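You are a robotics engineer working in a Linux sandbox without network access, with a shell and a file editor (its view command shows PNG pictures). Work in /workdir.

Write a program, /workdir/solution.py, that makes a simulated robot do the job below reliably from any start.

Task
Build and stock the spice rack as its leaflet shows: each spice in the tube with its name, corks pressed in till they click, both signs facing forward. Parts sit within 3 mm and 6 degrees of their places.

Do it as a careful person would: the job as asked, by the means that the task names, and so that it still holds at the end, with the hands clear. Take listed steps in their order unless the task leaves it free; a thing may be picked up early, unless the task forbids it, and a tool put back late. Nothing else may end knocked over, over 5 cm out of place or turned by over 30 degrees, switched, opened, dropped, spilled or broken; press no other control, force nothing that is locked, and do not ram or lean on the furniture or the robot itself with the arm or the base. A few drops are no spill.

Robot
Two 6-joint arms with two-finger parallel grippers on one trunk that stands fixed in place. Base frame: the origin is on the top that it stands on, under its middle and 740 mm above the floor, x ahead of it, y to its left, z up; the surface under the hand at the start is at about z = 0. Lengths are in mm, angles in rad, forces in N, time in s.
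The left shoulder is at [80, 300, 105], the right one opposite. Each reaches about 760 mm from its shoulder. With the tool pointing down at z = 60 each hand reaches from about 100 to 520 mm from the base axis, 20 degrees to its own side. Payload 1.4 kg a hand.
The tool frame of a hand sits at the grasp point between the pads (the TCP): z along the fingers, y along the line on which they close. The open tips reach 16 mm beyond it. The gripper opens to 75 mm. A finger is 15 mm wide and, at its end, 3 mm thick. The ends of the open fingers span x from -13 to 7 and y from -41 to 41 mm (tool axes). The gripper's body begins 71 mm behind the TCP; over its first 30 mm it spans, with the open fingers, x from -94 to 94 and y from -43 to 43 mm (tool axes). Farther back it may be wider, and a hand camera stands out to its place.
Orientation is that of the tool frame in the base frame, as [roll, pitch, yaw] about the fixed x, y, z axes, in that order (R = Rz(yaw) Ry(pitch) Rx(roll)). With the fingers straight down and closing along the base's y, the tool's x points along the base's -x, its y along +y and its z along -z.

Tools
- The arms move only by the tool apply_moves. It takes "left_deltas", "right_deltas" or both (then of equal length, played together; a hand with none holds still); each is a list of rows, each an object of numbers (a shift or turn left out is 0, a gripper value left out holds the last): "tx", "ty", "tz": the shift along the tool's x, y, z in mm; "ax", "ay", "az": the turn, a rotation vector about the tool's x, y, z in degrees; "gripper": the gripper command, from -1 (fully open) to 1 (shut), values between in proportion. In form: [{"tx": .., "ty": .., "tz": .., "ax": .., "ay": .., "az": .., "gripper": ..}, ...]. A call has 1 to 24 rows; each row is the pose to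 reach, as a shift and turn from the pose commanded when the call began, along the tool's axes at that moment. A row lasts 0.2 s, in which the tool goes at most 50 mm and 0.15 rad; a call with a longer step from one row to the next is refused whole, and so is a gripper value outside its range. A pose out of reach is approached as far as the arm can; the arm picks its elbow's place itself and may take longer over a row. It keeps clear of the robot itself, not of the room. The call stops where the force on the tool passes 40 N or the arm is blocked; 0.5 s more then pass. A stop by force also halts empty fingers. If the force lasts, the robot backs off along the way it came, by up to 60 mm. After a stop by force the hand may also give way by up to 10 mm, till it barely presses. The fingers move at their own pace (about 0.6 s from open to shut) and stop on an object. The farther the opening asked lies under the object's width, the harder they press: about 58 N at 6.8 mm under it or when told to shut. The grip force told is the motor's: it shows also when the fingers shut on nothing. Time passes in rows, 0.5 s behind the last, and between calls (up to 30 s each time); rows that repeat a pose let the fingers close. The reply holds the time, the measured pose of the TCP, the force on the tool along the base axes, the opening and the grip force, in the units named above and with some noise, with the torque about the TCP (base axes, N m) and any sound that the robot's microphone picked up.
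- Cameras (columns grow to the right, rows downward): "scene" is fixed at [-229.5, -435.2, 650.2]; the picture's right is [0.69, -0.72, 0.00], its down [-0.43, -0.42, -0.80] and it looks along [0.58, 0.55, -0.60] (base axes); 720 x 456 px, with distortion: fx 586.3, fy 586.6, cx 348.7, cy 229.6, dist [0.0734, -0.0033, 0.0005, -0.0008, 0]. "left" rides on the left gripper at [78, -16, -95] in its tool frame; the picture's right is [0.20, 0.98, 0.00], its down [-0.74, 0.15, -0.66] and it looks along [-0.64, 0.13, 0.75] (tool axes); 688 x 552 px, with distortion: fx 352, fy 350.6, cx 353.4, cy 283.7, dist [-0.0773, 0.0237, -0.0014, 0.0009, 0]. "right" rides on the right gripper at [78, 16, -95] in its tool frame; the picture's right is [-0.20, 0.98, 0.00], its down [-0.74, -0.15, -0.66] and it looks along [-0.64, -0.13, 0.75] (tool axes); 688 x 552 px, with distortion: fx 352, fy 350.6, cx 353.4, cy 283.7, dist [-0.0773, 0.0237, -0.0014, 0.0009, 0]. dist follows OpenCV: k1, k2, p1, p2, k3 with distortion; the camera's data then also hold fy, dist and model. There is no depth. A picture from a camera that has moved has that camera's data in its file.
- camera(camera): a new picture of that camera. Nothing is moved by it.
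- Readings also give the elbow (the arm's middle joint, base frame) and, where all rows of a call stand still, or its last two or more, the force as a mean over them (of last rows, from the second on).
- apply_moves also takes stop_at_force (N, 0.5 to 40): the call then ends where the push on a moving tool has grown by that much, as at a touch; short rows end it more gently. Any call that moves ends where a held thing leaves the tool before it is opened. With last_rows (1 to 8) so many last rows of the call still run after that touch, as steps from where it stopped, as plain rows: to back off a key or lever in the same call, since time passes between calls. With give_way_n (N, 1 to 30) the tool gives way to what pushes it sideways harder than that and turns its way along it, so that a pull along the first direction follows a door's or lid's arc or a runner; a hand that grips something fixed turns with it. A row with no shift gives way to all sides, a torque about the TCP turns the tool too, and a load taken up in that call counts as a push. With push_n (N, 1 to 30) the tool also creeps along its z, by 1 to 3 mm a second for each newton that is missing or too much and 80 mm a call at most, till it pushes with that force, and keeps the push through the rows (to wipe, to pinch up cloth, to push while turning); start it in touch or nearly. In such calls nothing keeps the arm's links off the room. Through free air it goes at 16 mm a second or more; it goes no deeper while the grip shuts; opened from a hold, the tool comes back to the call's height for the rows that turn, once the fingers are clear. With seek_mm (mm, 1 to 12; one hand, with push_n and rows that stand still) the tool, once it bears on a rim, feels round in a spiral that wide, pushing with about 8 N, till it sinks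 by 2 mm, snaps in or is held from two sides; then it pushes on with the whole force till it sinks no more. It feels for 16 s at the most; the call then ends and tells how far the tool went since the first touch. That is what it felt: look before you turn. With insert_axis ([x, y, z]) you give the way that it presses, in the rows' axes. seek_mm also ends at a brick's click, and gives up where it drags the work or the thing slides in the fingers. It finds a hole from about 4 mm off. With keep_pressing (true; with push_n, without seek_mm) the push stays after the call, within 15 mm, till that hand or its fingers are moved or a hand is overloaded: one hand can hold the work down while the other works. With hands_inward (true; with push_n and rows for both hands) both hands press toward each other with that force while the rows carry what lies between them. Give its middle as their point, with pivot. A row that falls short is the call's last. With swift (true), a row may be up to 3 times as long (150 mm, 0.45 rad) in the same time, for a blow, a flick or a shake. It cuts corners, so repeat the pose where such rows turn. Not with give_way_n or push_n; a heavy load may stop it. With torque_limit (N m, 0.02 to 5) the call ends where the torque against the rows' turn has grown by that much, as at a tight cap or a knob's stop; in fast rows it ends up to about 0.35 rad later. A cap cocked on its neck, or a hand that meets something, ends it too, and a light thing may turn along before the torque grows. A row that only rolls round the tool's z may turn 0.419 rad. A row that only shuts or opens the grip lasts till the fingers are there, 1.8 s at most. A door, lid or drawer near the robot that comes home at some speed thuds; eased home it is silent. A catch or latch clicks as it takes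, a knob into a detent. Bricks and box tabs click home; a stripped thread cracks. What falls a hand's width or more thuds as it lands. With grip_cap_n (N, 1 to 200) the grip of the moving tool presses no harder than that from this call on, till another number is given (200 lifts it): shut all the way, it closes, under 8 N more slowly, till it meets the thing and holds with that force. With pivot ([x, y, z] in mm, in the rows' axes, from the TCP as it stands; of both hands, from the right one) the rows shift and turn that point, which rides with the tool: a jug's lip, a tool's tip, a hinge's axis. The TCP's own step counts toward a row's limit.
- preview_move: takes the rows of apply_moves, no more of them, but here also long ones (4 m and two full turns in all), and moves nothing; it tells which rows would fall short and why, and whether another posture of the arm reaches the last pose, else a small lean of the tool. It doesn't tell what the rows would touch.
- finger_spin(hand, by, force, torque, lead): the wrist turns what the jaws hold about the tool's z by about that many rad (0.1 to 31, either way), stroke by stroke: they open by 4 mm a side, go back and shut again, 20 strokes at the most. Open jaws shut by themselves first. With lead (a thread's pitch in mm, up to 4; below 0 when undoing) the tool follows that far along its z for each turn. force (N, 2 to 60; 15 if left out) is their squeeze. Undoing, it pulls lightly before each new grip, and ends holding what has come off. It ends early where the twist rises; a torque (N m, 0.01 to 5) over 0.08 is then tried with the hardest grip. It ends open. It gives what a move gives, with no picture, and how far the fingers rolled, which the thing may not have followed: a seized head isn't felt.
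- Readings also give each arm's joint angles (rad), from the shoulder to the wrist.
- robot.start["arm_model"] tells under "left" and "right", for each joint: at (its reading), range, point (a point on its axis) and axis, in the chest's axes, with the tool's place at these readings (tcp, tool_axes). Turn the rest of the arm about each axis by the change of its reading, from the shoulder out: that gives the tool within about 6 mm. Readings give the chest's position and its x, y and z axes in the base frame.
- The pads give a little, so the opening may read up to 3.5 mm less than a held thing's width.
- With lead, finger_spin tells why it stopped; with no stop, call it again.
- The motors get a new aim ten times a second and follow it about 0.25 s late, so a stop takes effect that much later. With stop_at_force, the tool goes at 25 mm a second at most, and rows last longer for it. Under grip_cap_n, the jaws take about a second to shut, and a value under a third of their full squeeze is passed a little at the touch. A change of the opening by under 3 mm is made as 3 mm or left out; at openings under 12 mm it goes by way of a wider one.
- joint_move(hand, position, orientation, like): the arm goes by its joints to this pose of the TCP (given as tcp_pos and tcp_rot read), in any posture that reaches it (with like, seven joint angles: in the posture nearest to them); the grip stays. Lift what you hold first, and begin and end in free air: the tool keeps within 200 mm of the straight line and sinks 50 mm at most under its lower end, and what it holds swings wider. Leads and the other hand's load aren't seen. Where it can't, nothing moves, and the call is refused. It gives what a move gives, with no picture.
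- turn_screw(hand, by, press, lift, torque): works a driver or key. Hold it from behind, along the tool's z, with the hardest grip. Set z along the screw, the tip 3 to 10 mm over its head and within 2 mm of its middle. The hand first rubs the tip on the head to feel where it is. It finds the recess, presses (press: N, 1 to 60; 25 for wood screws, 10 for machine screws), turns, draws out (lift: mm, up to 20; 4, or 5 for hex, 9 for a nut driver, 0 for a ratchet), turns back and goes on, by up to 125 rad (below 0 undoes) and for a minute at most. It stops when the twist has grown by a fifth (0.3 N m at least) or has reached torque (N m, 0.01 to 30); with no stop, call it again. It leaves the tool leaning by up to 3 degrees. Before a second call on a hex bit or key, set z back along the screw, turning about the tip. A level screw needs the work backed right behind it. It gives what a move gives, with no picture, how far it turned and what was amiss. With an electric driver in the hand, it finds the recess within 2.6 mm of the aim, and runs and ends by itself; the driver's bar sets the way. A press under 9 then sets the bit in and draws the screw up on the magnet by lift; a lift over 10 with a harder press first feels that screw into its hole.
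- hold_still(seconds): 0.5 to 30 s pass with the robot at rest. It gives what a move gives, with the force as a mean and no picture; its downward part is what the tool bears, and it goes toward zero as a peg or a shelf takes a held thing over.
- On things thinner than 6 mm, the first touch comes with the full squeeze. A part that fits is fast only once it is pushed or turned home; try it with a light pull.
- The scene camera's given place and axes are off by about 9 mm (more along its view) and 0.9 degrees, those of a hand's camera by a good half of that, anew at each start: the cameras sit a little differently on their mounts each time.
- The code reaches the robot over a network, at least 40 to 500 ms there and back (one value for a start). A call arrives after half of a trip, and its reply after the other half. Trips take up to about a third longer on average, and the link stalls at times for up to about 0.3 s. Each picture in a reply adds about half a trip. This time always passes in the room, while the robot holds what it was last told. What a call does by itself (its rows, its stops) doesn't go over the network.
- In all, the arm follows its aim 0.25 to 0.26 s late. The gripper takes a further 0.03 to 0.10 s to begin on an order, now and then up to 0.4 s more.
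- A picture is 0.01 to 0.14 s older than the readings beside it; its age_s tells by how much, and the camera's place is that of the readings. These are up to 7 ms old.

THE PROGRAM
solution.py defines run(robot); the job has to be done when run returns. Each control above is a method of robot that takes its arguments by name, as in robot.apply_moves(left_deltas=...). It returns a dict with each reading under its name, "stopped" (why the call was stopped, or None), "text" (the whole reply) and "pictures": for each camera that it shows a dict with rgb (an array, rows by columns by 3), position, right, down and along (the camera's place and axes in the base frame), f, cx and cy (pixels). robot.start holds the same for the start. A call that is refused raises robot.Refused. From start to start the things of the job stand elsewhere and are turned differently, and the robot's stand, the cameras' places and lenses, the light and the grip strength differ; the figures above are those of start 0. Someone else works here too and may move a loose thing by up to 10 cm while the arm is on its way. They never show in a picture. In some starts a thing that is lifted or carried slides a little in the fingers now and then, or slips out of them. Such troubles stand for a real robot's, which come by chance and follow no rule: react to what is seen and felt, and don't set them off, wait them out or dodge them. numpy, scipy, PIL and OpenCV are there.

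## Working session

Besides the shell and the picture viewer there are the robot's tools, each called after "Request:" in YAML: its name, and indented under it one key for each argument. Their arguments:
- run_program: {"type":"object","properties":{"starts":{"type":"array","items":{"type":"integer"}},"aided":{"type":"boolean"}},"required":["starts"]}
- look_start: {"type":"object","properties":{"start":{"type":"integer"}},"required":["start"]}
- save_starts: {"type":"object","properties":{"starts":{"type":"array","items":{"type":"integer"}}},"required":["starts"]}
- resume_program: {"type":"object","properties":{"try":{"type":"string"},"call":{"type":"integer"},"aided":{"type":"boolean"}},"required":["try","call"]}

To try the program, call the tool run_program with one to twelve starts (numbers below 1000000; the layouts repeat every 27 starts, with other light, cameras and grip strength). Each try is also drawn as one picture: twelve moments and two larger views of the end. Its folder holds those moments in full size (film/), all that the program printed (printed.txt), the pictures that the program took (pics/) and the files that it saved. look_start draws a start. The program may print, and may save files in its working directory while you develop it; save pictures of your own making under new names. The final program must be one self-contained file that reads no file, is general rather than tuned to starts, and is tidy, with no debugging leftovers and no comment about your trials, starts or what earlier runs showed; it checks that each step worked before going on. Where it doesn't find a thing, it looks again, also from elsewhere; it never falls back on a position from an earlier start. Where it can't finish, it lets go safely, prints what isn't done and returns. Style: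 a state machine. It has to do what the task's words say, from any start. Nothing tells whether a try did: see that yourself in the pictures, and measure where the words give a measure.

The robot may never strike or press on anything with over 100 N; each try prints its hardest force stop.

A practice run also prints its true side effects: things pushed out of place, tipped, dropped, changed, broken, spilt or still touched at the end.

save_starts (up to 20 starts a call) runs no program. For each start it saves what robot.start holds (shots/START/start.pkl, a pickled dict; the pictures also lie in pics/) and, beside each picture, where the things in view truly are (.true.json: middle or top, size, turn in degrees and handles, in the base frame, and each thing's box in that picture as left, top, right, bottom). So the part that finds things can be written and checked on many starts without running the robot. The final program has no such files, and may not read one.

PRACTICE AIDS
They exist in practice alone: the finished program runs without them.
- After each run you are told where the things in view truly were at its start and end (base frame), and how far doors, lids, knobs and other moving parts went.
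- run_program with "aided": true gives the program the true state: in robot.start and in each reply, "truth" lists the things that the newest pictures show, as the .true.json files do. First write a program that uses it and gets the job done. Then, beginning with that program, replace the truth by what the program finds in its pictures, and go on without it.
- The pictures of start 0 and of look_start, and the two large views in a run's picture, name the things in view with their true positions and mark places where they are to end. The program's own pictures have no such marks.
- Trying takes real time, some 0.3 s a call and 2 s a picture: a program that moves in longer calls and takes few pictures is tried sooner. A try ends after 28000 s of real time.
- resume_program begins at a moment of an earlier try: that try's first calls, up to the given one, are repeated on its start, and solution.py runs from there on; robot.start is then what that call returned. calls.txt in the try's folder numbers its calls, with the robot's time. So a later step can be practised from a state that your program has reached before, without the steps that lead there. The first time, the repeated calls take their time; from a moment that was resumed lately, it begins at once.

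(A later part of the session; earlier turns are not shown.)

```bash
cd /workdir && cat lib/75_bench.py lib/70_arm.py
```

```text
# ---------------------------------------------------------------------------------------------
# The bench and what is on it
# ---------------------------------------------------------------------------------------------

TABLE_LOW, TABLE_HIGH = (-20, -480), (680, 800)
TABLE_POINTS = grid(*(np.arange(a + 15, b, 25) for a, b in zip(TABLE_LOW, TABLE_HIGH)), [15])
LABEL = grid(np.arange(-18, 19, 6), [-46.5], [6, 8, 14, 16])
HALF_TURN = pose(rot_z(math.pi))
RACK_SPREADS = ((2.5, 2.5, 1.5, 0.3, 0.3, 0.4), (7, 7, 2, 0.3, 0.3, 2))


def assembly(placed):
    """One shape out of several, each given with its place."""
    solids = [Solid(s.centre + at, s.half, s.round) for shape, at in placed for s in shape.solids]
    return Shape(solids, [shape.edges + np.r_[at, 0, 0, 0] for shape, at in placed])


def farthest_shift(shape, A, B):
    return norm(apply(A, shape.cloud) - apply(B, shape.cloud)).max()


@dataclass
class Verdict:
    miss: float
    on_base: np.ndarray


class Bench:
    """What is known about the things on the table. The pose of a thing that hasn't been found is None.

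    An arm sees the rack a little differently from each posture. The poses of the rack's parts follow the
    latest look, while rack is the level pose of the base that every look starts from.
    """

    def __init__(self):
        self.parts = kit()
        self.base, self.rail = self.step(1) + self.step(3)
        self.stands = stands()
        self.scenery = fixtures()
        self.clutter = []
        self.rack = None
        self.unseen = np.ones(len(TABLE_POINTS))
        self.empty_places = []

    def step(self, number):
        return [part for part in self.parts if part.step == number]

    def things(self, *but):
        return [thing for thing in (*self.parts, *self.stands, *self.scenery) if thing.T is not None and thing not in but]

    def obstacles(self, *but):
        return self.things(*but) + self.clutter

    def seat(self, part):
        return self.base.T @ part.seat

    def is_seated(self, part):
        return norm((part.T - self.seat(part))[:3, 3]) < 3

    def ends(self, part):
        """Where a part is, and where it has to go."""
        return np.array([part.middle(), apply(self.rack @ part.seat, part.shape.middle)])

    def centre(self):
        """The middle of the work."""
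        return np.mean([300 * X] + [part.middle() for part in self.parts if part.T is not None], 0)

    def over_seat(self, part, point):
        return bool(part.host and part.host.fitted) and point is not None and norm((point - self.seat(part)[:3, 3])[:2]) < 20

    def frame(self):
        """The wooden parts of the rack, as far as it is built."""
        return [part for part in self.parts if part is self.base or part.fitted and part.step <= 3]

    def outline(self, holder):
        """The shape by which the rack or a stand is known."""
        if holder is self.base:
            return assembly([(part.shape, part.seat[:3, 3]) for part in self.frame()])
        flat = [(part.shape, at) for step, places in holder.places.items() for part, at in zip(self.step(step), places)
                if not (part.fitted or part.shape.round)]
        return assembly([(holder.shape, ORIGIN), *flat])

    def contents(self, holder):
        """The parts that are in the rack or in a stand."""
        if holder is self.base:
            return [part for part in self.parts[1:] if part.fitted]
        return [part for part in self.parts if part.T is not None and holder.T is not None
                and holder.shape.distance(apply(inv(holder.T), part.T[:3, 3])) < 0]

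    def move(self, holder, T):
        """Takes it that the rack or a stand is at a pose, with all that is in it."""
        for part in self.contents(holder):
            part.T = T @ (part.seat if part.fitted else inv(holder.T) @ part.T)
        holder.T = T

    def fix_rack(self):
        """Lets later looks start from where the rack was seen last."""
        T = self.base.T
        self.rack = pose(rot_z(math.atan2(T[1, 0], T[0, 0])), T[:3, 3] * [1, 1, 0])
        self.move(self.base, self.rack)

    # Finding things anywhere

    def learn(self, pictures):
        """Calibrates the arms from pictures of the whole table, and finds what stands on it."""
        bundle = Bundle(pictures)
        bundle.solve((30, 20, 10, 6, 3, 2, 1, 0.7))
        bundle.mark_table()
        bundle.solve((3, 1.5, 0.7))
        overview = Overview(pictures, TABLE_LOW, TABLE_HIGH)
        self.find_holders(overview, 0.3)
        self.find(self.rail, overview, 0.3)
        flat = [thing for thing in (self.base, self.rail, *self.stands) if thing.T is not None]
        bundle.solve((3, 3, 2, 2, 1.5, 1, 1, 0.7, 0.7, 0.7), flat)
        overview = Overview(pictures, TABLE_LOW, TABLE_HIGH)
        self.find_holders(overview)
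        for step in (7.5, 2, 7, 5):
            self.find(self.step(step)[0], overview)
        self.scenery += find_leaflets(bundle.points[bundle.sure()], self.things())
        for step in (3, 4, 6):
            self.find(self.step(step)[0], overview)
        self.map_clutter(overview)
        self.note_seen(pictures)

    def look_for(self, part, pictures, radius, keen):
        """Looks for a part within a radius of where it was. A keen look asks less of a likeness."""
        overview = Overview(pictures, TABLE_LOW, TABLE_HIGH)
        self.note_seen(pictures)
        self.find_holders(overview, 0.3 if keen else 0.4)
        if part.last_place is not None and part is not self.base:
            low, high = (part.last_place[:2] + side * (radius + 60 + part.shape.radius) for side in (-1, 1))
            overview = Overview(pictures, np.maximum(low, TABLE_LOW), np.minimum(high, TABLE_HIGH))
        if part is not self.base:
            self.find(part, overview, 0.35 if keen else 0.45)

    def note_seen(self, pictures):
        for picture in pictures:
            self.unseen *= 1 - 0.5 * view_worth(picture, TABLE_POINTS, self.obstacles())
        for thing in self.things():
            self.unseen[thing.shape.distance(apply(inv(thing.T), TABLE_POINTS)) < 10] = 0

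    def find_holders(self, overview, least=0.4):
        """Finds the rack and the stands. One that has been seen before can't have gone far."""
        for holder in (self.base, *self.stands):
            shape, others = self.outline(holder), self.things(holder, *self.contents(holder))
            needed = least
            if holder.T is not None:
                there = examine(overview.pictures, shape, holder.T, others)
                if there.support > 0.5:
                    self.move(holder, there.T)
                if there.support > 0.5 or not there.in_view:
                    continue
                needed = max(least, there.support + 0.1)
            found = overview.matches(from_above(shape, STANDING), 2 if holder is self.base else 1, 3, others)
            seen = [(score, examine(overview.pictures, shape, T, others, rise=1.5)) for score, T in found
                    if holder.T is None or norm(T[:3, 3] - holder.T[:3, 3]) < 200]
            seen = [(score * sighting.support, sighting.T) for score, sighting in seen if sighting.support > needed]
            if seen:
                T = max(seen, key=lambda pair: pair[0])[1]
                self.move(holder, self.turned_right(T, overview.pictures) if holder is self.base else T)
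        if self.base.T is not None:
            self.fix_rack()

    def turned_right(self, T, pictures):
        """Of the two like poses of the base, the one that has the labels in front. The middle label is blue."""
        if self.base.fitted:
            return max(T, T @ HALF_TURN, key=lambda T: T[:3, 0] @ self.rack[:3, 0])
        near = min(T, T @ HALF_TURN, key=lambda T: apply(T, LABEL)[:, 0].mean())
        blue = [tint_at(pictures, BASE, near, self.things(self.base), LABEL + x * X)[1] for x in (0, SOCKET_X[0])]
        return near if blue[0] - blue[1] > 0.35 else near @ HALF_TURN

    def faces_forward(self):
        return self.base.T[0, 1] > 0

    def find(self, part, overview, least=0.45):
        """Looks for a part, and for the lost ones of its step: in the stands, in its seat, then on the table."""
        lost = [other for other in self.step(part.step) if other.T is None]
        kinds, others = list(dict.fromkeys(other.kind for other in lost)), self.things()

        def likely(kind, places, *reaches):
            seen = (examine(overview.pictures, kind.shape, T, others, *reaches) for T in places)
            return [s for s in seen if s.support > least and self.misses_at(s.T) < 2
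                    and min(norm(s.tint - other.tint) for other in lost) < kind.tint_play]

        places = [stand.T @ pose(None, at) for stand in self.stands if stand.T is not None for at in stand.places.get(part.step, ())]
        places = [T for T in places if all(norm((T - other.T)[:3, 3]) > 10 for other in others)]
        seen = [s for kind in kinds for s in likely(kind, places, 1.5)]
        if part in lost and self.over_seat(part, part.last_place) and not part.kind.drop:
            seen += [s for s in likely(part.kind, [self.seat(part)], 1.5, 4) if s.support > 0.55]
        for kind in kinds if len(distinct(seen)) < len(lost) or part.kind is TUBE_KIND else ():
            for rest in kind.rests if part.last_place is not None else kind.rests[:1]:
                turns = 999 if kind.shape.round and stands_upright(rest) else 2 if kind.reversible or kind.turns == 2 else 1
                seen += likely(kind, [T @ rest for _, T in overview.matches(from_above(kind.shape, rest), turns, 12, others)])
        self.assign(lost, distinct(seen)[:len(lost)])

    def miss(self, part):
        """Notes that a part isn't where it was taken to be."""
        self.empty_places.append(part.T[:3, 3])
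        part.lose()

    def misses_at(self, T):
        return sum(norm(T[:3, 3] - place) < 15 for place in self.empty_places)

    def assign(self, parts, sightings):
        """Gives each sighting to the part whose tint it has."""
        choices = itertools.permutations(parts, len(sightings))
        best = min(choices, key=lambda chosen: sum(norm(part.tint - seen.tint) ** 2 for part, seen in zip(chosen, sightings)))
        for part, seen in zip(best, sightings):
            part.T = seen.T

    def map_clutter(self, overview):
        heights = overview.heights()
        for thing in self.things():
            level = heights if thing.name == "leaflet" else np.minimum(heights, thing.middle()[2])
            margin = 45 if thing.name == "arm foot" else 20
            heights[thing.shape.distance(apply(inv(thing.T), np.dstack([overview.xy, level]))) < margin] = 0
        patches, _ = ndimage.label(heights)
        heights[np.bincount(patches.ravel())[patches] < 45] = 0
        self.clutter = [Thing("clutter", Clutter(overview.low, heights), np.eye(4))]

    # Looking closely

    def spot(self, picture, part, T, reaches):
        """The pose of a part that should be within about the reaches of T, or None if it isn't."""
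        turning = 0 if part.shape.round and stands_upright(T) else 1 / part.shape.radius / DEG
        spreads = [(reach, reach, min(reach, 5), 0.5, 0.5, reach * turning) for reach in reaches]
        found, fit = locate_widely(picture, part.shape, T, spreads, self.things(part), pose(None, apply(T, part.shape.middle)))
        return T if fit.count < 25 else found if fit.support > 0.4 else None

    def locate_rack(self, picture, near, others=()):
        """Fits the rack, most closely around a point. Returns False if the picture shows that it is gone."""
        self.move(self.base, self.rack)
        T, fit = locate_widely(picture, self.outline(self.base), self.rack, RACK_SPREADS,
                               [*self.things(*self.frame()), *others], pose(None, near))
        if fit.support > 0.4:
            self.move(self.base, T)
        return fit.support > 0.4 or fit.count < 60

    def tube_sway(self, picture, tube, others):
        """How far the mouth of a tube in the rack is off its place."""
        spread = np.array([0.5, 0.5, 0.2, 0.8 * DEG, 0.8 * DEG, 0])
        T, fit = locate([picture], TUBE, tube.T, spread, [*self.things(tube), *others], (4, 2))
        return (apply(T, TUBE.height * Z) - apply(tube.T, TUBE.height * Z)) * [1, 1, 0] * (fit.support > 0.3)

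    def lean(self, picture, sign, T):
        """How far a sign that stands in its slot at about that pose leans from upright."""
        T, _ = locate_widely(picture, sign.shape, T, [(1, 0.5, 0.7, 2, 0.4, 0.5)], self.things(sign), T, (10, 6, 3))
        return untwist(inv(self.seat(sign)) @ T)[3]

    def judge(self, parts, pictures):
        """For each fitted part that the pictures show: how far it is off its seat at best, and its pose on the base."""
        verdicts = {}
        for picture in pictures:
            self.locate_rack(picture, np.mean([part.middle() for part in parts], 0))
            for part in parts:
                loose = bool(part.kind.drop)
                spread = (3, 3, 1.5, 3, 3, 0) if loose else (1, 1, 2.5, 2.5, 1.5, 0)
                T, fit = locate_widely(picture, part.shape, part.T, [spread], self.things(part), part.T)
                miss = 0.0 if loose else norm(apply(T, part.shape.middle) - part.middle())
                if fit.count >= (15 if loose else 35):
                    verdict = Verdict(miss if fit.support > (0.25 if loose else 0.5) else math.inf, inv(self.base.T) @ T)
                    verdicts[part] = min(verdict, verdicts.get(part, verdict), key=lambda verdict: verdict.miss)
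        return verdicts

    def site(self, part, T, things, rise=None):
        """The site of a part at a pose. The fingers may come close to the tube that it goes into."""
        if self.over_seat(part, T[:3, 3]) and part.host.shape is TUBE:
            things = [thing for thing in things if thing is not part.host]
        return Site(part, T, things, rise)

    def seat_site(self, part, things):
        """Where a part has to go. For the base that is where it lay, but turned to face forward."""
        kind = part.kind
        if part is self.base:
            return Site(part, max(self.rack, self.rack @ HALF_TURN, key=lambda T: T[0, 1]), things, 20)
        return self.site(part, shifted(self.seat(part), kind.drop * Z), things, kind.entry - kind.drop + HOVER)

# ---------------------------------------------------------------------------------------------
# An arm
# ---------------------------------------------------------------------------------------------

MOST_ROWS = 24
SHAKE = np.array([0.6, 1, -1, 0.7, -0.7, 0.6]) * DEG


class Trouble(Exception):
    """A step didn't work."""


class Stopped(Trouble):
    """The robot ended a move early."""


def floats(values):
    return [float(v) for v in values]


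def drawn_back(T, out, up, back, lean):
    """A tool pose that is higher, farther back from the direction out and leaning more (in degrees)."""
    return pose(turn(np.cross(out, Z) * lean * DEG) @ T[:3, :3], T[:3, 3] + up * Z - back * out)


class Arm:
    """Moves an arm to true poses. q holds its joint readings and aim the joint angles that it was last told.

    barred lists the joint angles that it can't take, and shunned those at which the present part gave trouble.
    """

    def __init__(self, robot, hand):
        self.robot, self.hand = robot, hand
        self.heard = ""
        self.note(robot.start)
        self.aim = self.q
        self.bias = np.zeros(6)
        self.anchored = False
        self.barred, self.shunned = [], []
        self.calibration = Calibration(hand, np.eye(4))
        self.last_picture = None

    def note(self, reply):
        R = Rotation.from_euler("xyz", reply[f"{self.hand}_tcp_rot"]).as_matrix()
        self.q = inverse(self.hand, pose(R, reply[f"{self.hand}_tcp_pos"]))
        self.gap = reply[f"{self.hand}_finger_gap"]
        self.heard += str(reply.get("heard", ""))
        return reply

    def flange(self, q):
        return links(self.hand, q)[-1]

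    @property
    def T(self):
        return self.calibration.tool(self.q)

    def angles(self, T):
        q = self.calibration.angles(T)
        if q is None:
            raise Trouble(f"a pose is out of the {self.hand} arm's reach")
        return q

    def anchor(self):
        """Tells the arm to stay where it is, so that its command is known exactly."""
        T, aim = self.flange(self.q), self.q
        side = -SIDE[self.hand]
        like = np.insert(self.q * [side, 1, 1, 1, side, side] + [0, 0, 0, 0, math.pi / 2, 0], 2, 0)
        with contextlib.suppress(self.robot.Refused):
            reply = self.note(self.robot.joint_move(hand=self.hand, position=floats(T[:3, 3]), like=floats(like),
                                                    orientation=floats(Rotation.from_matrix(T[:3, :3]).as_euler("xyz"))))
            self.aim, self.anchored = aim, not reply["stopped"]

    def rows(self, aims):
        back = inv(self.flange(self.aim))
        steps = (untwist(back @ self.flange(q)) / [1, 1, 1, DEG, DEG, DEG] for q in aims)
        return [dict(zip(("tx", "ty", "tz", "ax", "ay", "az"), floats(step))) for step in steps]

    def can_reach(self, q):
        """Asks whether the arm may go to these joint angles, and bars them if not."""
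        rows = self.rows(np.linspace(self.aim, q, 7)[1:])
        text = self.robot.preview_move(**{f"{self.hand}_deltas": rows})["text"]
        if "every row is in reach" not in text:
            self.barred.append(q)
        return "every row is in reach" in text

    def play(self, aims, grip=None, **options):
        """Plays one row for each set of joint angles."""
        for first in range(0, len(aims), MOST_ROWS):
            some = aims[first:first + MOST_ROWS]
            rows = self.rows(some)
            if grip is not None:
                rows[0]["gripper"] = float(grip)
            reply = self.note(self.robot.apply_moves(**{f"{self.hand}_deltas": rows}, **options))
            self.aim = some[-1]
            if reply["stopped"]:
                self.aim, self.anchored = self.q, False
                raise Stopped(f"the {self.hand} arm was stopped: {reply['stopped']}")

    def follow(self, way, pace=0.8):
        """Goes through joint angles, starting and ending gently."""
        way = np.array([self.aim, *(q + self.bias for q in way)])
        fine = np.vstack([way[:1]] + [np.linspace(a, b, 9)[1:] for a, b in zip(way, way[1:])])
        steps = [untwist(inv(self.flange(a)) @ self.flange(b)) for a, b in zip(fine, fine[1:])]
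        along = np.r_[0, np.cumsum([max(norm(s[:3]) / 45, norm(s[3:]) / 0.135, 1e-6) for s in steps])] / pace
        n = math.ceil(along[-1]) + 2
        speed = np.minimum(1, np.minimum(np.arange(n) + 1, n - np.arange(n)) / 3)
        marks = np.cumsum(speed) / speed.sum() * along[-1]
        self.play(np.array([np.interp(marks, along, joint) for joint in fine.T]).T)

    def slide(self, T, pace=0.2):
        """Goes along the straight line to a pose."""
        here = self.calibration.tool(self.aim - self.bias)
        count = 2 + int(norm(T[:3, 3] - here[:3, 3]) / 15)
        self.follow([self.angles(between(here, T, (k + 1) / count)) for k in range(count)], pace)

    def ease(self, T, rows=8, shake=1.2, force=ORIGIN, point=ORIGIN):
        """Goes straight to a pose in so many rows, with a fading shake that frees the joints from their friction.

        With a force, the aims lie as far beyond the pose as makes a point on the tool press with that force.
        """
        end = self.angles(T) + self.bias + force @ jacobian(self.hand, self.q, point) / STIFFNESS
        if np.abs(end - self.aim).max() > 2.5 * DEG * rows:
            raise Trouble(f"the {self.hand} arm is too far from where it should be")
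        aims = np.linspace(self.aim, end, rows + 1)[1:]
        k = np.arange(MOST_ROWS)
        self.play(aims[np.minimum(k, rows - 1)] + (shake * (-1) ** k * (1 - k / k[-1]))[:, None] * SHAKE)

    def settle(self, T, point=ORIGIN, tolerance=0.5):
        """Brings a point on the tool to where T has it, in free air, and learns the arm's bias on the way."""
        for attempt in range(3):
            miss = norm((apply(T, point) - apply(self.T, point)) * [1, 1, 0.5])
            if miss < tolerance and (attempt or norm(untwist(inv(T) @ self.T)[3:]) < 0.4 * DEG):
                return
            if attempt:
                self.bias = np.clip(self.bias + 0.6 * (self.aim - self.q - self.bias), -1.5 * DEG, 1.5 * DEG)
            self.ease(T)

    def wait(self):
        self.play([self.aim] * 2)

    def open_to(self, gap):
        self.play([self.aim], grip=1 - 2 * gap / OPEN)

    def shut(self, squeeze):
        self.play([self.aim], grip=1, grip_cap_n=squeeze)
        self.wait()

    def snapshot(self):
        return self.robot.camera(camera=self.hand)["pictures"][self.hand]

    def picture(self):
        self.last_picture = Picture(self.snapshot(), self.calibration, self.gap)
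        self.q = self.last_picture.q
        return self.last_picture

    def view(self, q):
        """A stand-in for the picture that the camera would take at these joint angles."""
        self.last_picture.clear_mask()
        view = copy.copy(self.last_picture)
        view.T = self.calibration.camera(q)
        return view

    def rise(self):
        """Goes up and back from where it starts, leaning as its wrist requires."""
        T, out = self.T, rot_z(self.q[0]) @ X
        steps = ((20, 0, 1), (45, 0, 6), (70, 8, 12), (95, 25, 18), (110, 45, 22))
        self.follow([self.angles(drawn_back(T, out, *step)) for step in steps], 0.6)

    def find_camera(self):
        """Finds where the camera sits on the hand, from the fingers at several openings. Returns the fit's support."""
        shots = []
        for gap in (OPEN, OPEN / 2, OPEN / 10):
            self.open_to(gap)
            shots.append((self.snapshot(), self.gap, inv(self.flange(self.q))))
        told = twist(np.mean([untwist(back @ told_pose(data)) for data, _, back in shots], 0))
        self.calibration = Calibration(self.hand, told)
        return fit_mount(self.calibration, [Picture(data, self.calibration, gap) for data, gap, _ in shots])
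```

```bash
cd /workdir && cat lib/60_parts.py lib/65_find.py
```

```text
# ---------------------------------------------------------------------------------------------
# The parts of the job
# ---------------------------------------------------------------------------------------------

STANDING = np.eye(4)


@dataclass(eq=False)
class Grip:
    """A way to hold a part: the tool's pose in the part's frame."""
    shape: Shape
    tool: np.ndarray
    width: float
    opening: float
    cost: float
    give: float = 4.5
    exit_angles: tuple = (0, 30, -30, 60, -60, 85, -85)

    def fits(self, gap):
        """Whether the shut fingers stand as far apart as they would on the part."""
        return self.holds(gap) and self.width - self.give < gap < self.width + 2.5

    def holds(self, gap):
        """Whether there is anything between the shut fingers."""
        return gap > min(self.width / 3, 4)

    def as_taken(self, tool):
        """The grip that comes of shutting at this pose: the pads centre the part and square it up."""
        x, _, z, _, tilt, _ = untwist(inv(self.tool) @ tool)
        return replace(self, tool=self.tool @ twist([x, 0, z, 0, tilt, 0]))

    def exits(self):
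        """The straight moves that take the fingers off the part, in tool axes."""
        found = []
        for way in (rot_y(angle * DEG) @ -Z for angle in self.exit_angles):
            for distance in range(40, 125, 5):
                tool = self.tool @ pose(None, distance * way)
                if palm_clearance(self.shape, tool) < 8:
                    break
                if self.shape.distance(apply(tool, np.vstack(FINGER_PIECES[:2]))).min() > 10:
                    found.append(distance * way)
                    break
        return found


def make_grip(shape, point, heading, tilt, width, cost, floor=-math.inf, play=9.0, depth=14.0):
    """A grip on a point that lies so deep between the fingers, which reach no lower than floor."""
    R = rot_z(heading * DEG) @ rot_y(math.pi - tilt * DEG)
    T = pose(R, point - R @ [-2, 0, 16 - depth])
    T[2, 3] += max(0.0, floor - apply(T, FINGER_PIECES[0])[:, 2].min())
    return Grip(shape, T, width, min(OPEN, width + 2 * play), cost)


def leaning_grips(shape, point, heading, tilts, best_tilt, width, **options):
    return [make_grip(shape, point, heading, tilt, width, abs(tilt - best_tilt) / 25, **options) for tilt in tilts]


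def fallen(shape):
    """The pose of a thing that has fallen over about its y."""
    return pose(rot_y(90 * DEG), (-shape.height / 2, 0, shape.solids[0].half[0]))


def fallen_grips(shape, height, width):
    """Grips on a fallen thing at so far from its foot. Those that lean towards its top can stand it up again."""
    rest = fallen(shape)
    grips = (make_grip(shape, apply(rest, height * Z), heading, tilt * side, width, 2.5 + abs(tilt - 28) / 25, 0, depth=8)
             for (heading, side), tilt in itertools.product(((0, -1), (180, 1)), range(0, 43, 7)))
    return [replace(grip, tool=inv(rest) @ grip.tool) for grip in grips]


def palm_clearance(shape, tool):
    """How near the palm comes to a part between the fingers."""
    return shape.distance(apply(tool, PALM_SECTION)).min()


def header_grips():
    """Grips by the faces, from above or from a side, each with the fingers as far in as the palm allows."""
    grips = []
    for heading, tilt, off in itertools.product((0, 180), range(-60, 101, 10), (0, 15, 30)):
        places = ((side * off, 0, z) for z in range(95, 165, 5) for side in (1, -1))
        tried = (make_grip(HEADER, p, heading, tilt, 3, off / 15 + abs(tilt) / 40, play=11) for p in places)
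        grips += itertools.islice((grip for grip in tried if palm_clearance(HEADER, grip.tool) > 10), 1)
    return grips


@dataclass(eq=False)
class Kind:
    """How a sort of part is handled."""
    shape: Shape
    grips: list
    turns: int                      # in how many turns about its z it looks alike
    entry: float = 0.0              # how far over its seat it meets the rim
    pushes: tuple = ()              # the forces that are tried to seat it
    drop: float = 0.0               # how far over its seat it is let go
    squeeze: float = 200.0          # the most that it bears
    rests: tuple = (STANDING,)      # the poses in which it can stay on the table
    reversible: bool = False        # whether its two ends are alike
    leans: tuple = (0.0,)           # how it may lean on its way into a slot or out of one
    cant: float = 0.0               # by how much one corner is lowered to find a slot
    tint_play: float = 0.35         # how far off its tint may look

    def alike(self, T):
        poses = [T @ pose(rot_z(2 * math.pi * k / self.turns)) for k in range(self.turns)]
        if self.reversible and abs(T[2, 2]) < 0.7:
            poses += [P @ pose(rot_x(math.pi), self.shape.height * Z) for P in poses]
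        return poses


def rolling_kind(shape, grips, height, **options):
    """The kind of a round part, which is taken so far from its foot if it has fallen over."""
    return Kind(shape, grips + fallen_grips(shape, height, grips[0].width), 24, rests=(STANDING, fallen(shape)), **options)


def stick_kind(shape):
    floor = shape.height - 20
    grips = leaning_grips(shape, (floor + 12) * Z, 0, range(0, 71, 7), 20, 12, floor=floor, play=11)
    return rolling_kind(shape, grips, floor + 9, entry=101, drop=104 - floor, reversible=True)


def base_grips():
    """Grips on a wall between two sockets, with a finger in each."""
    grips = (make_grip(BASE, (x, side * (tilt / 6 - 2.5), 15), 90 * side, tilt, 33, abs(tilt) / 10, 12.5, play=7, depth=2)
             for x, side, tilt in itertools.product((-26, 26), (-1, 1), (-8, 0, 8)))
    return [replace(grip, give=11, exit_angles=(0,)) for grip in grips]


BASE_KIND = Kind(BASE, base_grips(), 1)
UPRIGHT_KIND = Kind(UPRIGHT, leaning_grips(UPRIGHT, 48 * Z, 90, range(0, 50, 7), 20, 12, floor=20, play=10)
                    + fallen_grips(UPRIGHT, 49, 46), 2, 11, (12,), rests=(STANDING, fallen(UPRIGHT)), reversible=True)
RAIL_KIND = Kind(RAIL, leaning_grips(RAIL, 6 * Z, 0, range(-14, 43, 7), 5, 48, floor=2, play=11, depth=7), 2, 12, (12,))
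TUBE_KIND = rolling_kind(TUBE, leaning_grips(TUBE, 91 * Z, 0, range(0, 71, 7), 20, 28, floor=77), 90,
                         entry=72, pushes=(5,), tint_play=0.55)
CORK_KIND = rolling_kind(CORK, leaning_grips(CORK, 19 * Z, 0, range(0, 50, 7), 14, 30, floor=11.5, depth=7), 18,
                         entry=10.5, pushes=(12, 20, 26, 32), tint_play=0.2)
BARK_KIND, PODS_KIND, STALK_KIND = map(stick_kind, (BARK, PODS, STALK))
PRICE_KIND = Kind(PRICE, leaning_grips(PRICE, (0, -5, 31), 90, range(40, 61, 5), 50, 60, floor=18), 1, 12, (3,),
                  squeeze=10, cant=6 * DEG)
HEADER_KIND = Kind(HEADER, header_grips(), 1, 12, (4,), rests=(), leans=(0.0, 5 * DEG, -5 * DEG), cant=3.5 * DEG)


@dataclass(eq=False)
class Thing:
    name: str
    shape: Shape
    T: np.ndarray = None
    last_place: np.ndarray = None

    def middle(self):
        return apply(self.T, self.shape.middle)

    def lose(self):
        self.last_place, self.T = self.middle(), None


class Part(Thing):
    """A part of the kit. Its seat is given in the frame of the base, and its host is the part that it goes into.

    It is put in once the hand has seated it, and fitted once it has also been seen there.
    """

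    def __init__(self, name, kind, step, tint, seat=ORIGIN, host=None):
        super().__init__(name, kind.shape)
        self.kind, self.step, self.tint, self.host = kind, step, np.array(tint), host
        self.seat = pose(None, seat)
        self.put_in = self.fitted = False


class Stand(Thing):
    """A block in which parts wait. It has places for them by their steps."""

    def __init__(self, name, shape, places):
        super().__init__(name, shape)
        self.places = places


def kit():
    """The parts, with their steps in the leaflet and their tints."""
    base = Part("rack base", BASE_KIND, 1, (-0.54, -0.94))
    uprights = [Part(f"{side} upright", UPRIGHT_KIND, 2, (-0.50, -1.01), (x, 0, 11), base)
                for side, x in (("left", -MORTISE_X), ("right", MORTISE_X))]
    rail = Part("top rail", RAIL_KIND, 3, (-0.39, -0.76), (0, 0, 70), base)
    bands = {"red": (-0.64, -1.01), "blue": (0.03, 0.21), "green": (0.08, -0.47)}
    tubes = [Part(f"{colour} tube", TUBE_KIND, 4, tint, (x, 0, 10), rail) for (colour, tint), x in zip(bands.items(), SOCKET_X)]
    sticks = (("cinnamon", BARK_KIND, (-0.51, -0.97)), ("vanilla", PODS_KIND, (-0.29, -0.69)), ("lemongrass", STALK_KIND, (-0.11, -0.76)))
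    spices = [Part(name, kind, 5, tint, tube.seat[:3, 3] + 4 * Z, tube) for (name, kind, tint), tube in zip(sticks, tubes)]
    corks = [Part(f"cork of the {tube.name}", CORK_KIND, 6, (-0.31, -0.76), tube.seat[:3, 3] + 94.5 * Z, tube) for tube in tubes]
    signs = [Part("price sign", PRICE_KIND, 7, (-0.28, -0.90), (0, -SLOT_Y, 10), base),
             Part("header sign", HEADER_KIND, 7.5, (-0.17, -0.42), (0, SLOT_Y, 10), base)]
    return [base, *uprights, rail, *tubes, *spices, *corks, *signs]


def stands():
    return [Stand("card stand", CARD_STAND, {2: [(-28, -5, 6), (28, -5, 6)], 7: [(0, -72, 5)], 7.5: [(0, 69, 5)]}),
            Stand("filling stand", FILLING_STAND, {step: [(x, y, 5) for y in (-90, 0, 90)] for step, x in ((4, -30), (5, 30))})]

# ---------------------------------------------------------------------------------------------
# Finding things
# ---------------------------------------------------------------------------------------------

CELL = 2.5


class Overview:
    """What a set of pictures shows of a patch of the table, in level layers."""

    def __init__(self, pictures, low, high):
        self.pictures = pictures
        self.low = np.array(low, float)
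        self.xy = np.stack(np.meshgrid(*(np.arange(a, b, CELL) for a, b in zip(low, high))), -1).astype(np.float32)
        self.layers = {}

    def views(self, z):
        """Each picture laid on the level at that height, with a weight for each cell."""
        points = self.points(z)
        for picture in self.pictures:
            uv = picture.project(points).astype(np.float32)
            weight = picture.shows(uv) * np.clip(2.5 - norm(points - picture.T[:3, 3]) / 300, 0, 1)
            if weight.any():
                soft = cv2.GaussianBlur(picture.rgb, (0, 0), 1.1).astype(np.float32)
                yield cv2.remap(soft, uv, None, cv2.INTER_LINEAR), cv2.erode(weight.astype(np.float32), None)

    def edges(self, z):
        """For each orientation, how well the pictures agree on an edge at that height, in hundredths."""
        if z not in self.layers:
            total, count = np.zeros((ORIENTATIONS, *self.xy.shape[:2]), np.float32), 0.5
            for image, weight in self.views(z):
                total += edge_maps(image, 0.05) * weight
                count = count + weight
            self.layers[z] = np.rint([e - cv2.GaussianBlur(e, (0, 0), 3) for e in 100 * total / count]).astype(np.int8)
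        return self.layers[z]

    def points(self, z):
        return np.dstack([self.xy, np.full(self.xy.shape[:2], z, np.float32)])

    def likeness(self, z):
        """How alike the pictures' patterns are at that height."""
        total = squares = weights = pairs = 0
        for image, weight in self.views(z):
            pattern = cv2.log(image + 20)
            pattern -= cv2.GaussianBlur(pattern, (0, 0), 2)
            power = cv2.transform(pattern * pattern, np.ones((1, 3)))
            gain = weight / np.sqrt(cv2.GaussianBlur(power, (0, 0), 2) + 0.04 ** 2)
            total, squares = total + pattern * gain[..., None], squares + power * gain ** 2
            weights, pairs = weights + weight, pairs + 2 * weights * weight
        return cv2.GaussianBlur(((total ** 2).sum(2) - squares) / (pairs + 6), (0, 0), 1.5)

    def heights(self):
        """The height of whatever stands on the table, where it is clear; elsewhere zero."""
        levels = np.arange(0, 151, 6, dtype=np.uint8)
        likeness = np.array([self.likeness(z) for z in levels])
        height = levels[likeness.argmax(0)]
        even = cv2.absdiff(height, cv2.medianBlur(height, 5)) <= 6
        patches, _ = ndimage.label(even & (height > 6) & (likeness.max(0) > np.maximum(0.27, likeness[0] + 0.1)))
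        return height * ((patches > 0) & (np.bincount(patches.ravel())[patches] >= 30))

    def matches(self, edges, turns, count, known):
        """The best places for level edge samples that known things leave free, as scores and poses on the table."""
        edges = edges[np.abs(edges[:, 5]) < 0.4]
        edges = edges[::len(edges) // 150 + 1]
        reach = norm(edges[:, :2]).max()
        pad = int(reach / CELL) + 2
        heights = 3 * np.rint(edges[:, 2] / 3)
        layers = {z: np.pad(self.edges(z), ((0, 0), (pad, pad), (pad, pad))) for z in set(heights)}
        h, w = self.xy.shape[:2]
        best, best_angle = np.zeros((h, w), np.int16), np.zeros((h, w))
        for angle in np.arange(0, 2 * math.pi / turns, 1.4 * CELL / reach):
            cells = np.rint(edges[:, :3] @ rot_z(angle).T / CELL).astype(int) + pad
            ks = np.rint((np.arctan2(edges[:, 4], edges[:, 3]) + angle) * ORIENTATIONS / math.pi).astype(int) % ORIENTATIONS
            score = np.zeros_like(best)
            for (i, j, _), k, z in zip(cells, ks, heights):
                score += layers[z][k, j:j + h, i:i + w]
            best_angle[score > best] = angle
            best = np.maximum(best, score)
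        peaks = np.argwhere((best == ndimage.maximum_filter(best, 9)) & (best > 0))
        for thing in known:
            peaks = peaks[thing.shape.distance(apply(inv(thing.T), self.points(5)[tuple(peaks.T)])) > 7]
        peaks = peaks[np.argsort(-best[tuple(peaks.T)])[:count]]
        return [(int(best[j, i]), pose(rot_z(best_angle[j, i]), (*self.xy[j, i], 0))) for j, i in peaks]


def best_views(pictures, shape, T, others, count=6):
    """The pictures of one hand that show most of a thing, and from nearest."""
    points = apply(T, shape.cloud[::len(shape.cloud) // 30 + 1])
    near = [p for p in pictures if p.shows(p.project(points)).any()]
    worth = {p: in_sight(p, points, others).mean() ** 2 / norm(p.T[:3, 3] - points.mean(0)) for p in near}
    good = sorted((p for p in near if worth[p] > 0.2 * max(worth.values())), key=worth.get, reverse=True)
    return max(([p for p in good if p.hand == hand][:count] for hand in SIDE), key=lambda ps: sum(map(worth.get, ps[:3])))


def tint_at(pictures, shape, T, others, points=None):
    """The median colour of a thing's skin, as the logarithms of green and of blue over red."""
    points = shape.skin if points is None else points
    colours = [np.ones((1, 3))]
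    for p in pictures:
        near_side = apply(T, points[~shape.blocks(apply(inv(T), p.T[:3, 3]), points, -0.05)])
        colours.append(sample(p.smooth(), p.project(near_side[in_sight(p, near_side, others)])))
    colour = np.log(np.vstack(colours) + 8)
    return np.median(colour[:, 1:] - colour[:, :1], 0)


@dataclass
class Sighting:
    T: np.ndarray
    middle: np.ndarray
    support: float
    in_view: bool
    tint: np.ndarray


def distinct(sightings):
    """The best sighting of each thing, the clearest first."""
    best = sorted(sightings, key=lambda seen: -seen.support)
    return [seen for n, seen in enumerate(best) if all(norm(seen.middle - other.middle) > 25 for other in best[:n])]


def stands_upright(T):
    return abs(T[2, 2]) > 0.99


def examine(pictures, shape, T, others, reach=3.0, rise=0.7):
    """Fits a thing that rests within about reach of a pose, and about rise of its height."""
    views = best_views(pictures, shape, T, others)
    level = pose(None, apply(T, shape.middle))
    turning = 0 if shape.round and stands_upright(T) else reach / shape.radius
    T, fit = locate(views, shape, T, np.array([reach, reach, rise, 0, 0, turning]), others, (6, 3), level)
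    support = fit.support * min(1.0, fit.count / 60)
    return Sighting(T, apply(T, shape.middle), support, fit.count >= 60, tint_at(views, shape, T, others))


def from_above(shape, rest):
    """The edge samples of a thing at rest, as seen from high over it."""
    edges = shape.outline(apply(inv(rest), 1e4 * Z + X))
    return np.c_[apply(rest, edges[:, :3]), edges[:, 3:] @ rest[:3, :3].T]


def find_leaflets(points, known):
    """The leaflets that lean back behind the work, as slabs through the features of their print."""
    points = points[(points[:, 2] > 25) & (norm(points[:, :2]) < 1100)]
    for thing in known:
        points = points[thing.shape.distance(apply(inv(thing.T), points)) > 15]
    slabs = []
    while (plane := best_plane(points, unit([-1, 0, 0.6]), 17 * DEG, 1.5)) is not None:
        off = np.abs(points @ plane[:3] - plane[3])
        on, points = points[off < 2.5], points[off > 4]
        side = unit(np.cross(Z, plane[:3]))
        frame = pose(np.c_[side, -plane[:3], np.cross(plane[:3], side)], X * plane[3] / plane[0])
        on = apply(inv(frame), on)
        on = on[np.argsort(on[:, 0])]
        for run in np.split(on, np.flatnonzero(np.diff(on[:, 0]) > 90) + 1):
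            if len(run) >= 15 and np.ptp(run[:, 2]) > 60:
                slab = box(np.ptp(run[:, 0]) + 90, 12, 0, max(run[:, 2].max() + 50, 330), run[[0, -1], 0].mean(), 5)
                slabs.append(Thing("leaflet", Shape([slab]), frame))
    return slabs


class Clutter:
    """Whatever else stands on the table, as a field of distances. It serves in place of a shape."""
    STEP = 2 * CELL

    def __init__(self, low, heights):
        heights = ndimage.maximum_filter(heights, 3)[::2, ::2].T
        self.low = np.r_[low, 0]
        free = (heights[:, :, None] == 0) | (heights[:, :, None] + 3 < np.arange(0, 221, self.STEP))
        free[0, 0, 0] = False
        self.field = (ndimage.distance_transform_edt(free) * self.STEP).astype(np.float32)
        self.middle = self.low + self.STEP * np.array(free.shape) / 2
        self.radius = norm(self.middle - self.low)

    def distance(self, points):
        cells = np.clip((points - self.low) / self.STEP + 0.5, 0, np.array(self.field.shape) - 1).astype(int)
        return self.field[tuple(np.moveaxis(cells, -1, 0))]

    def hides(self, eye, points):
        return np.any([self.distance(points + share * (eye - points)) == 0 for share in np.linspace(0.08, 0.7, 12)], 0)
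```

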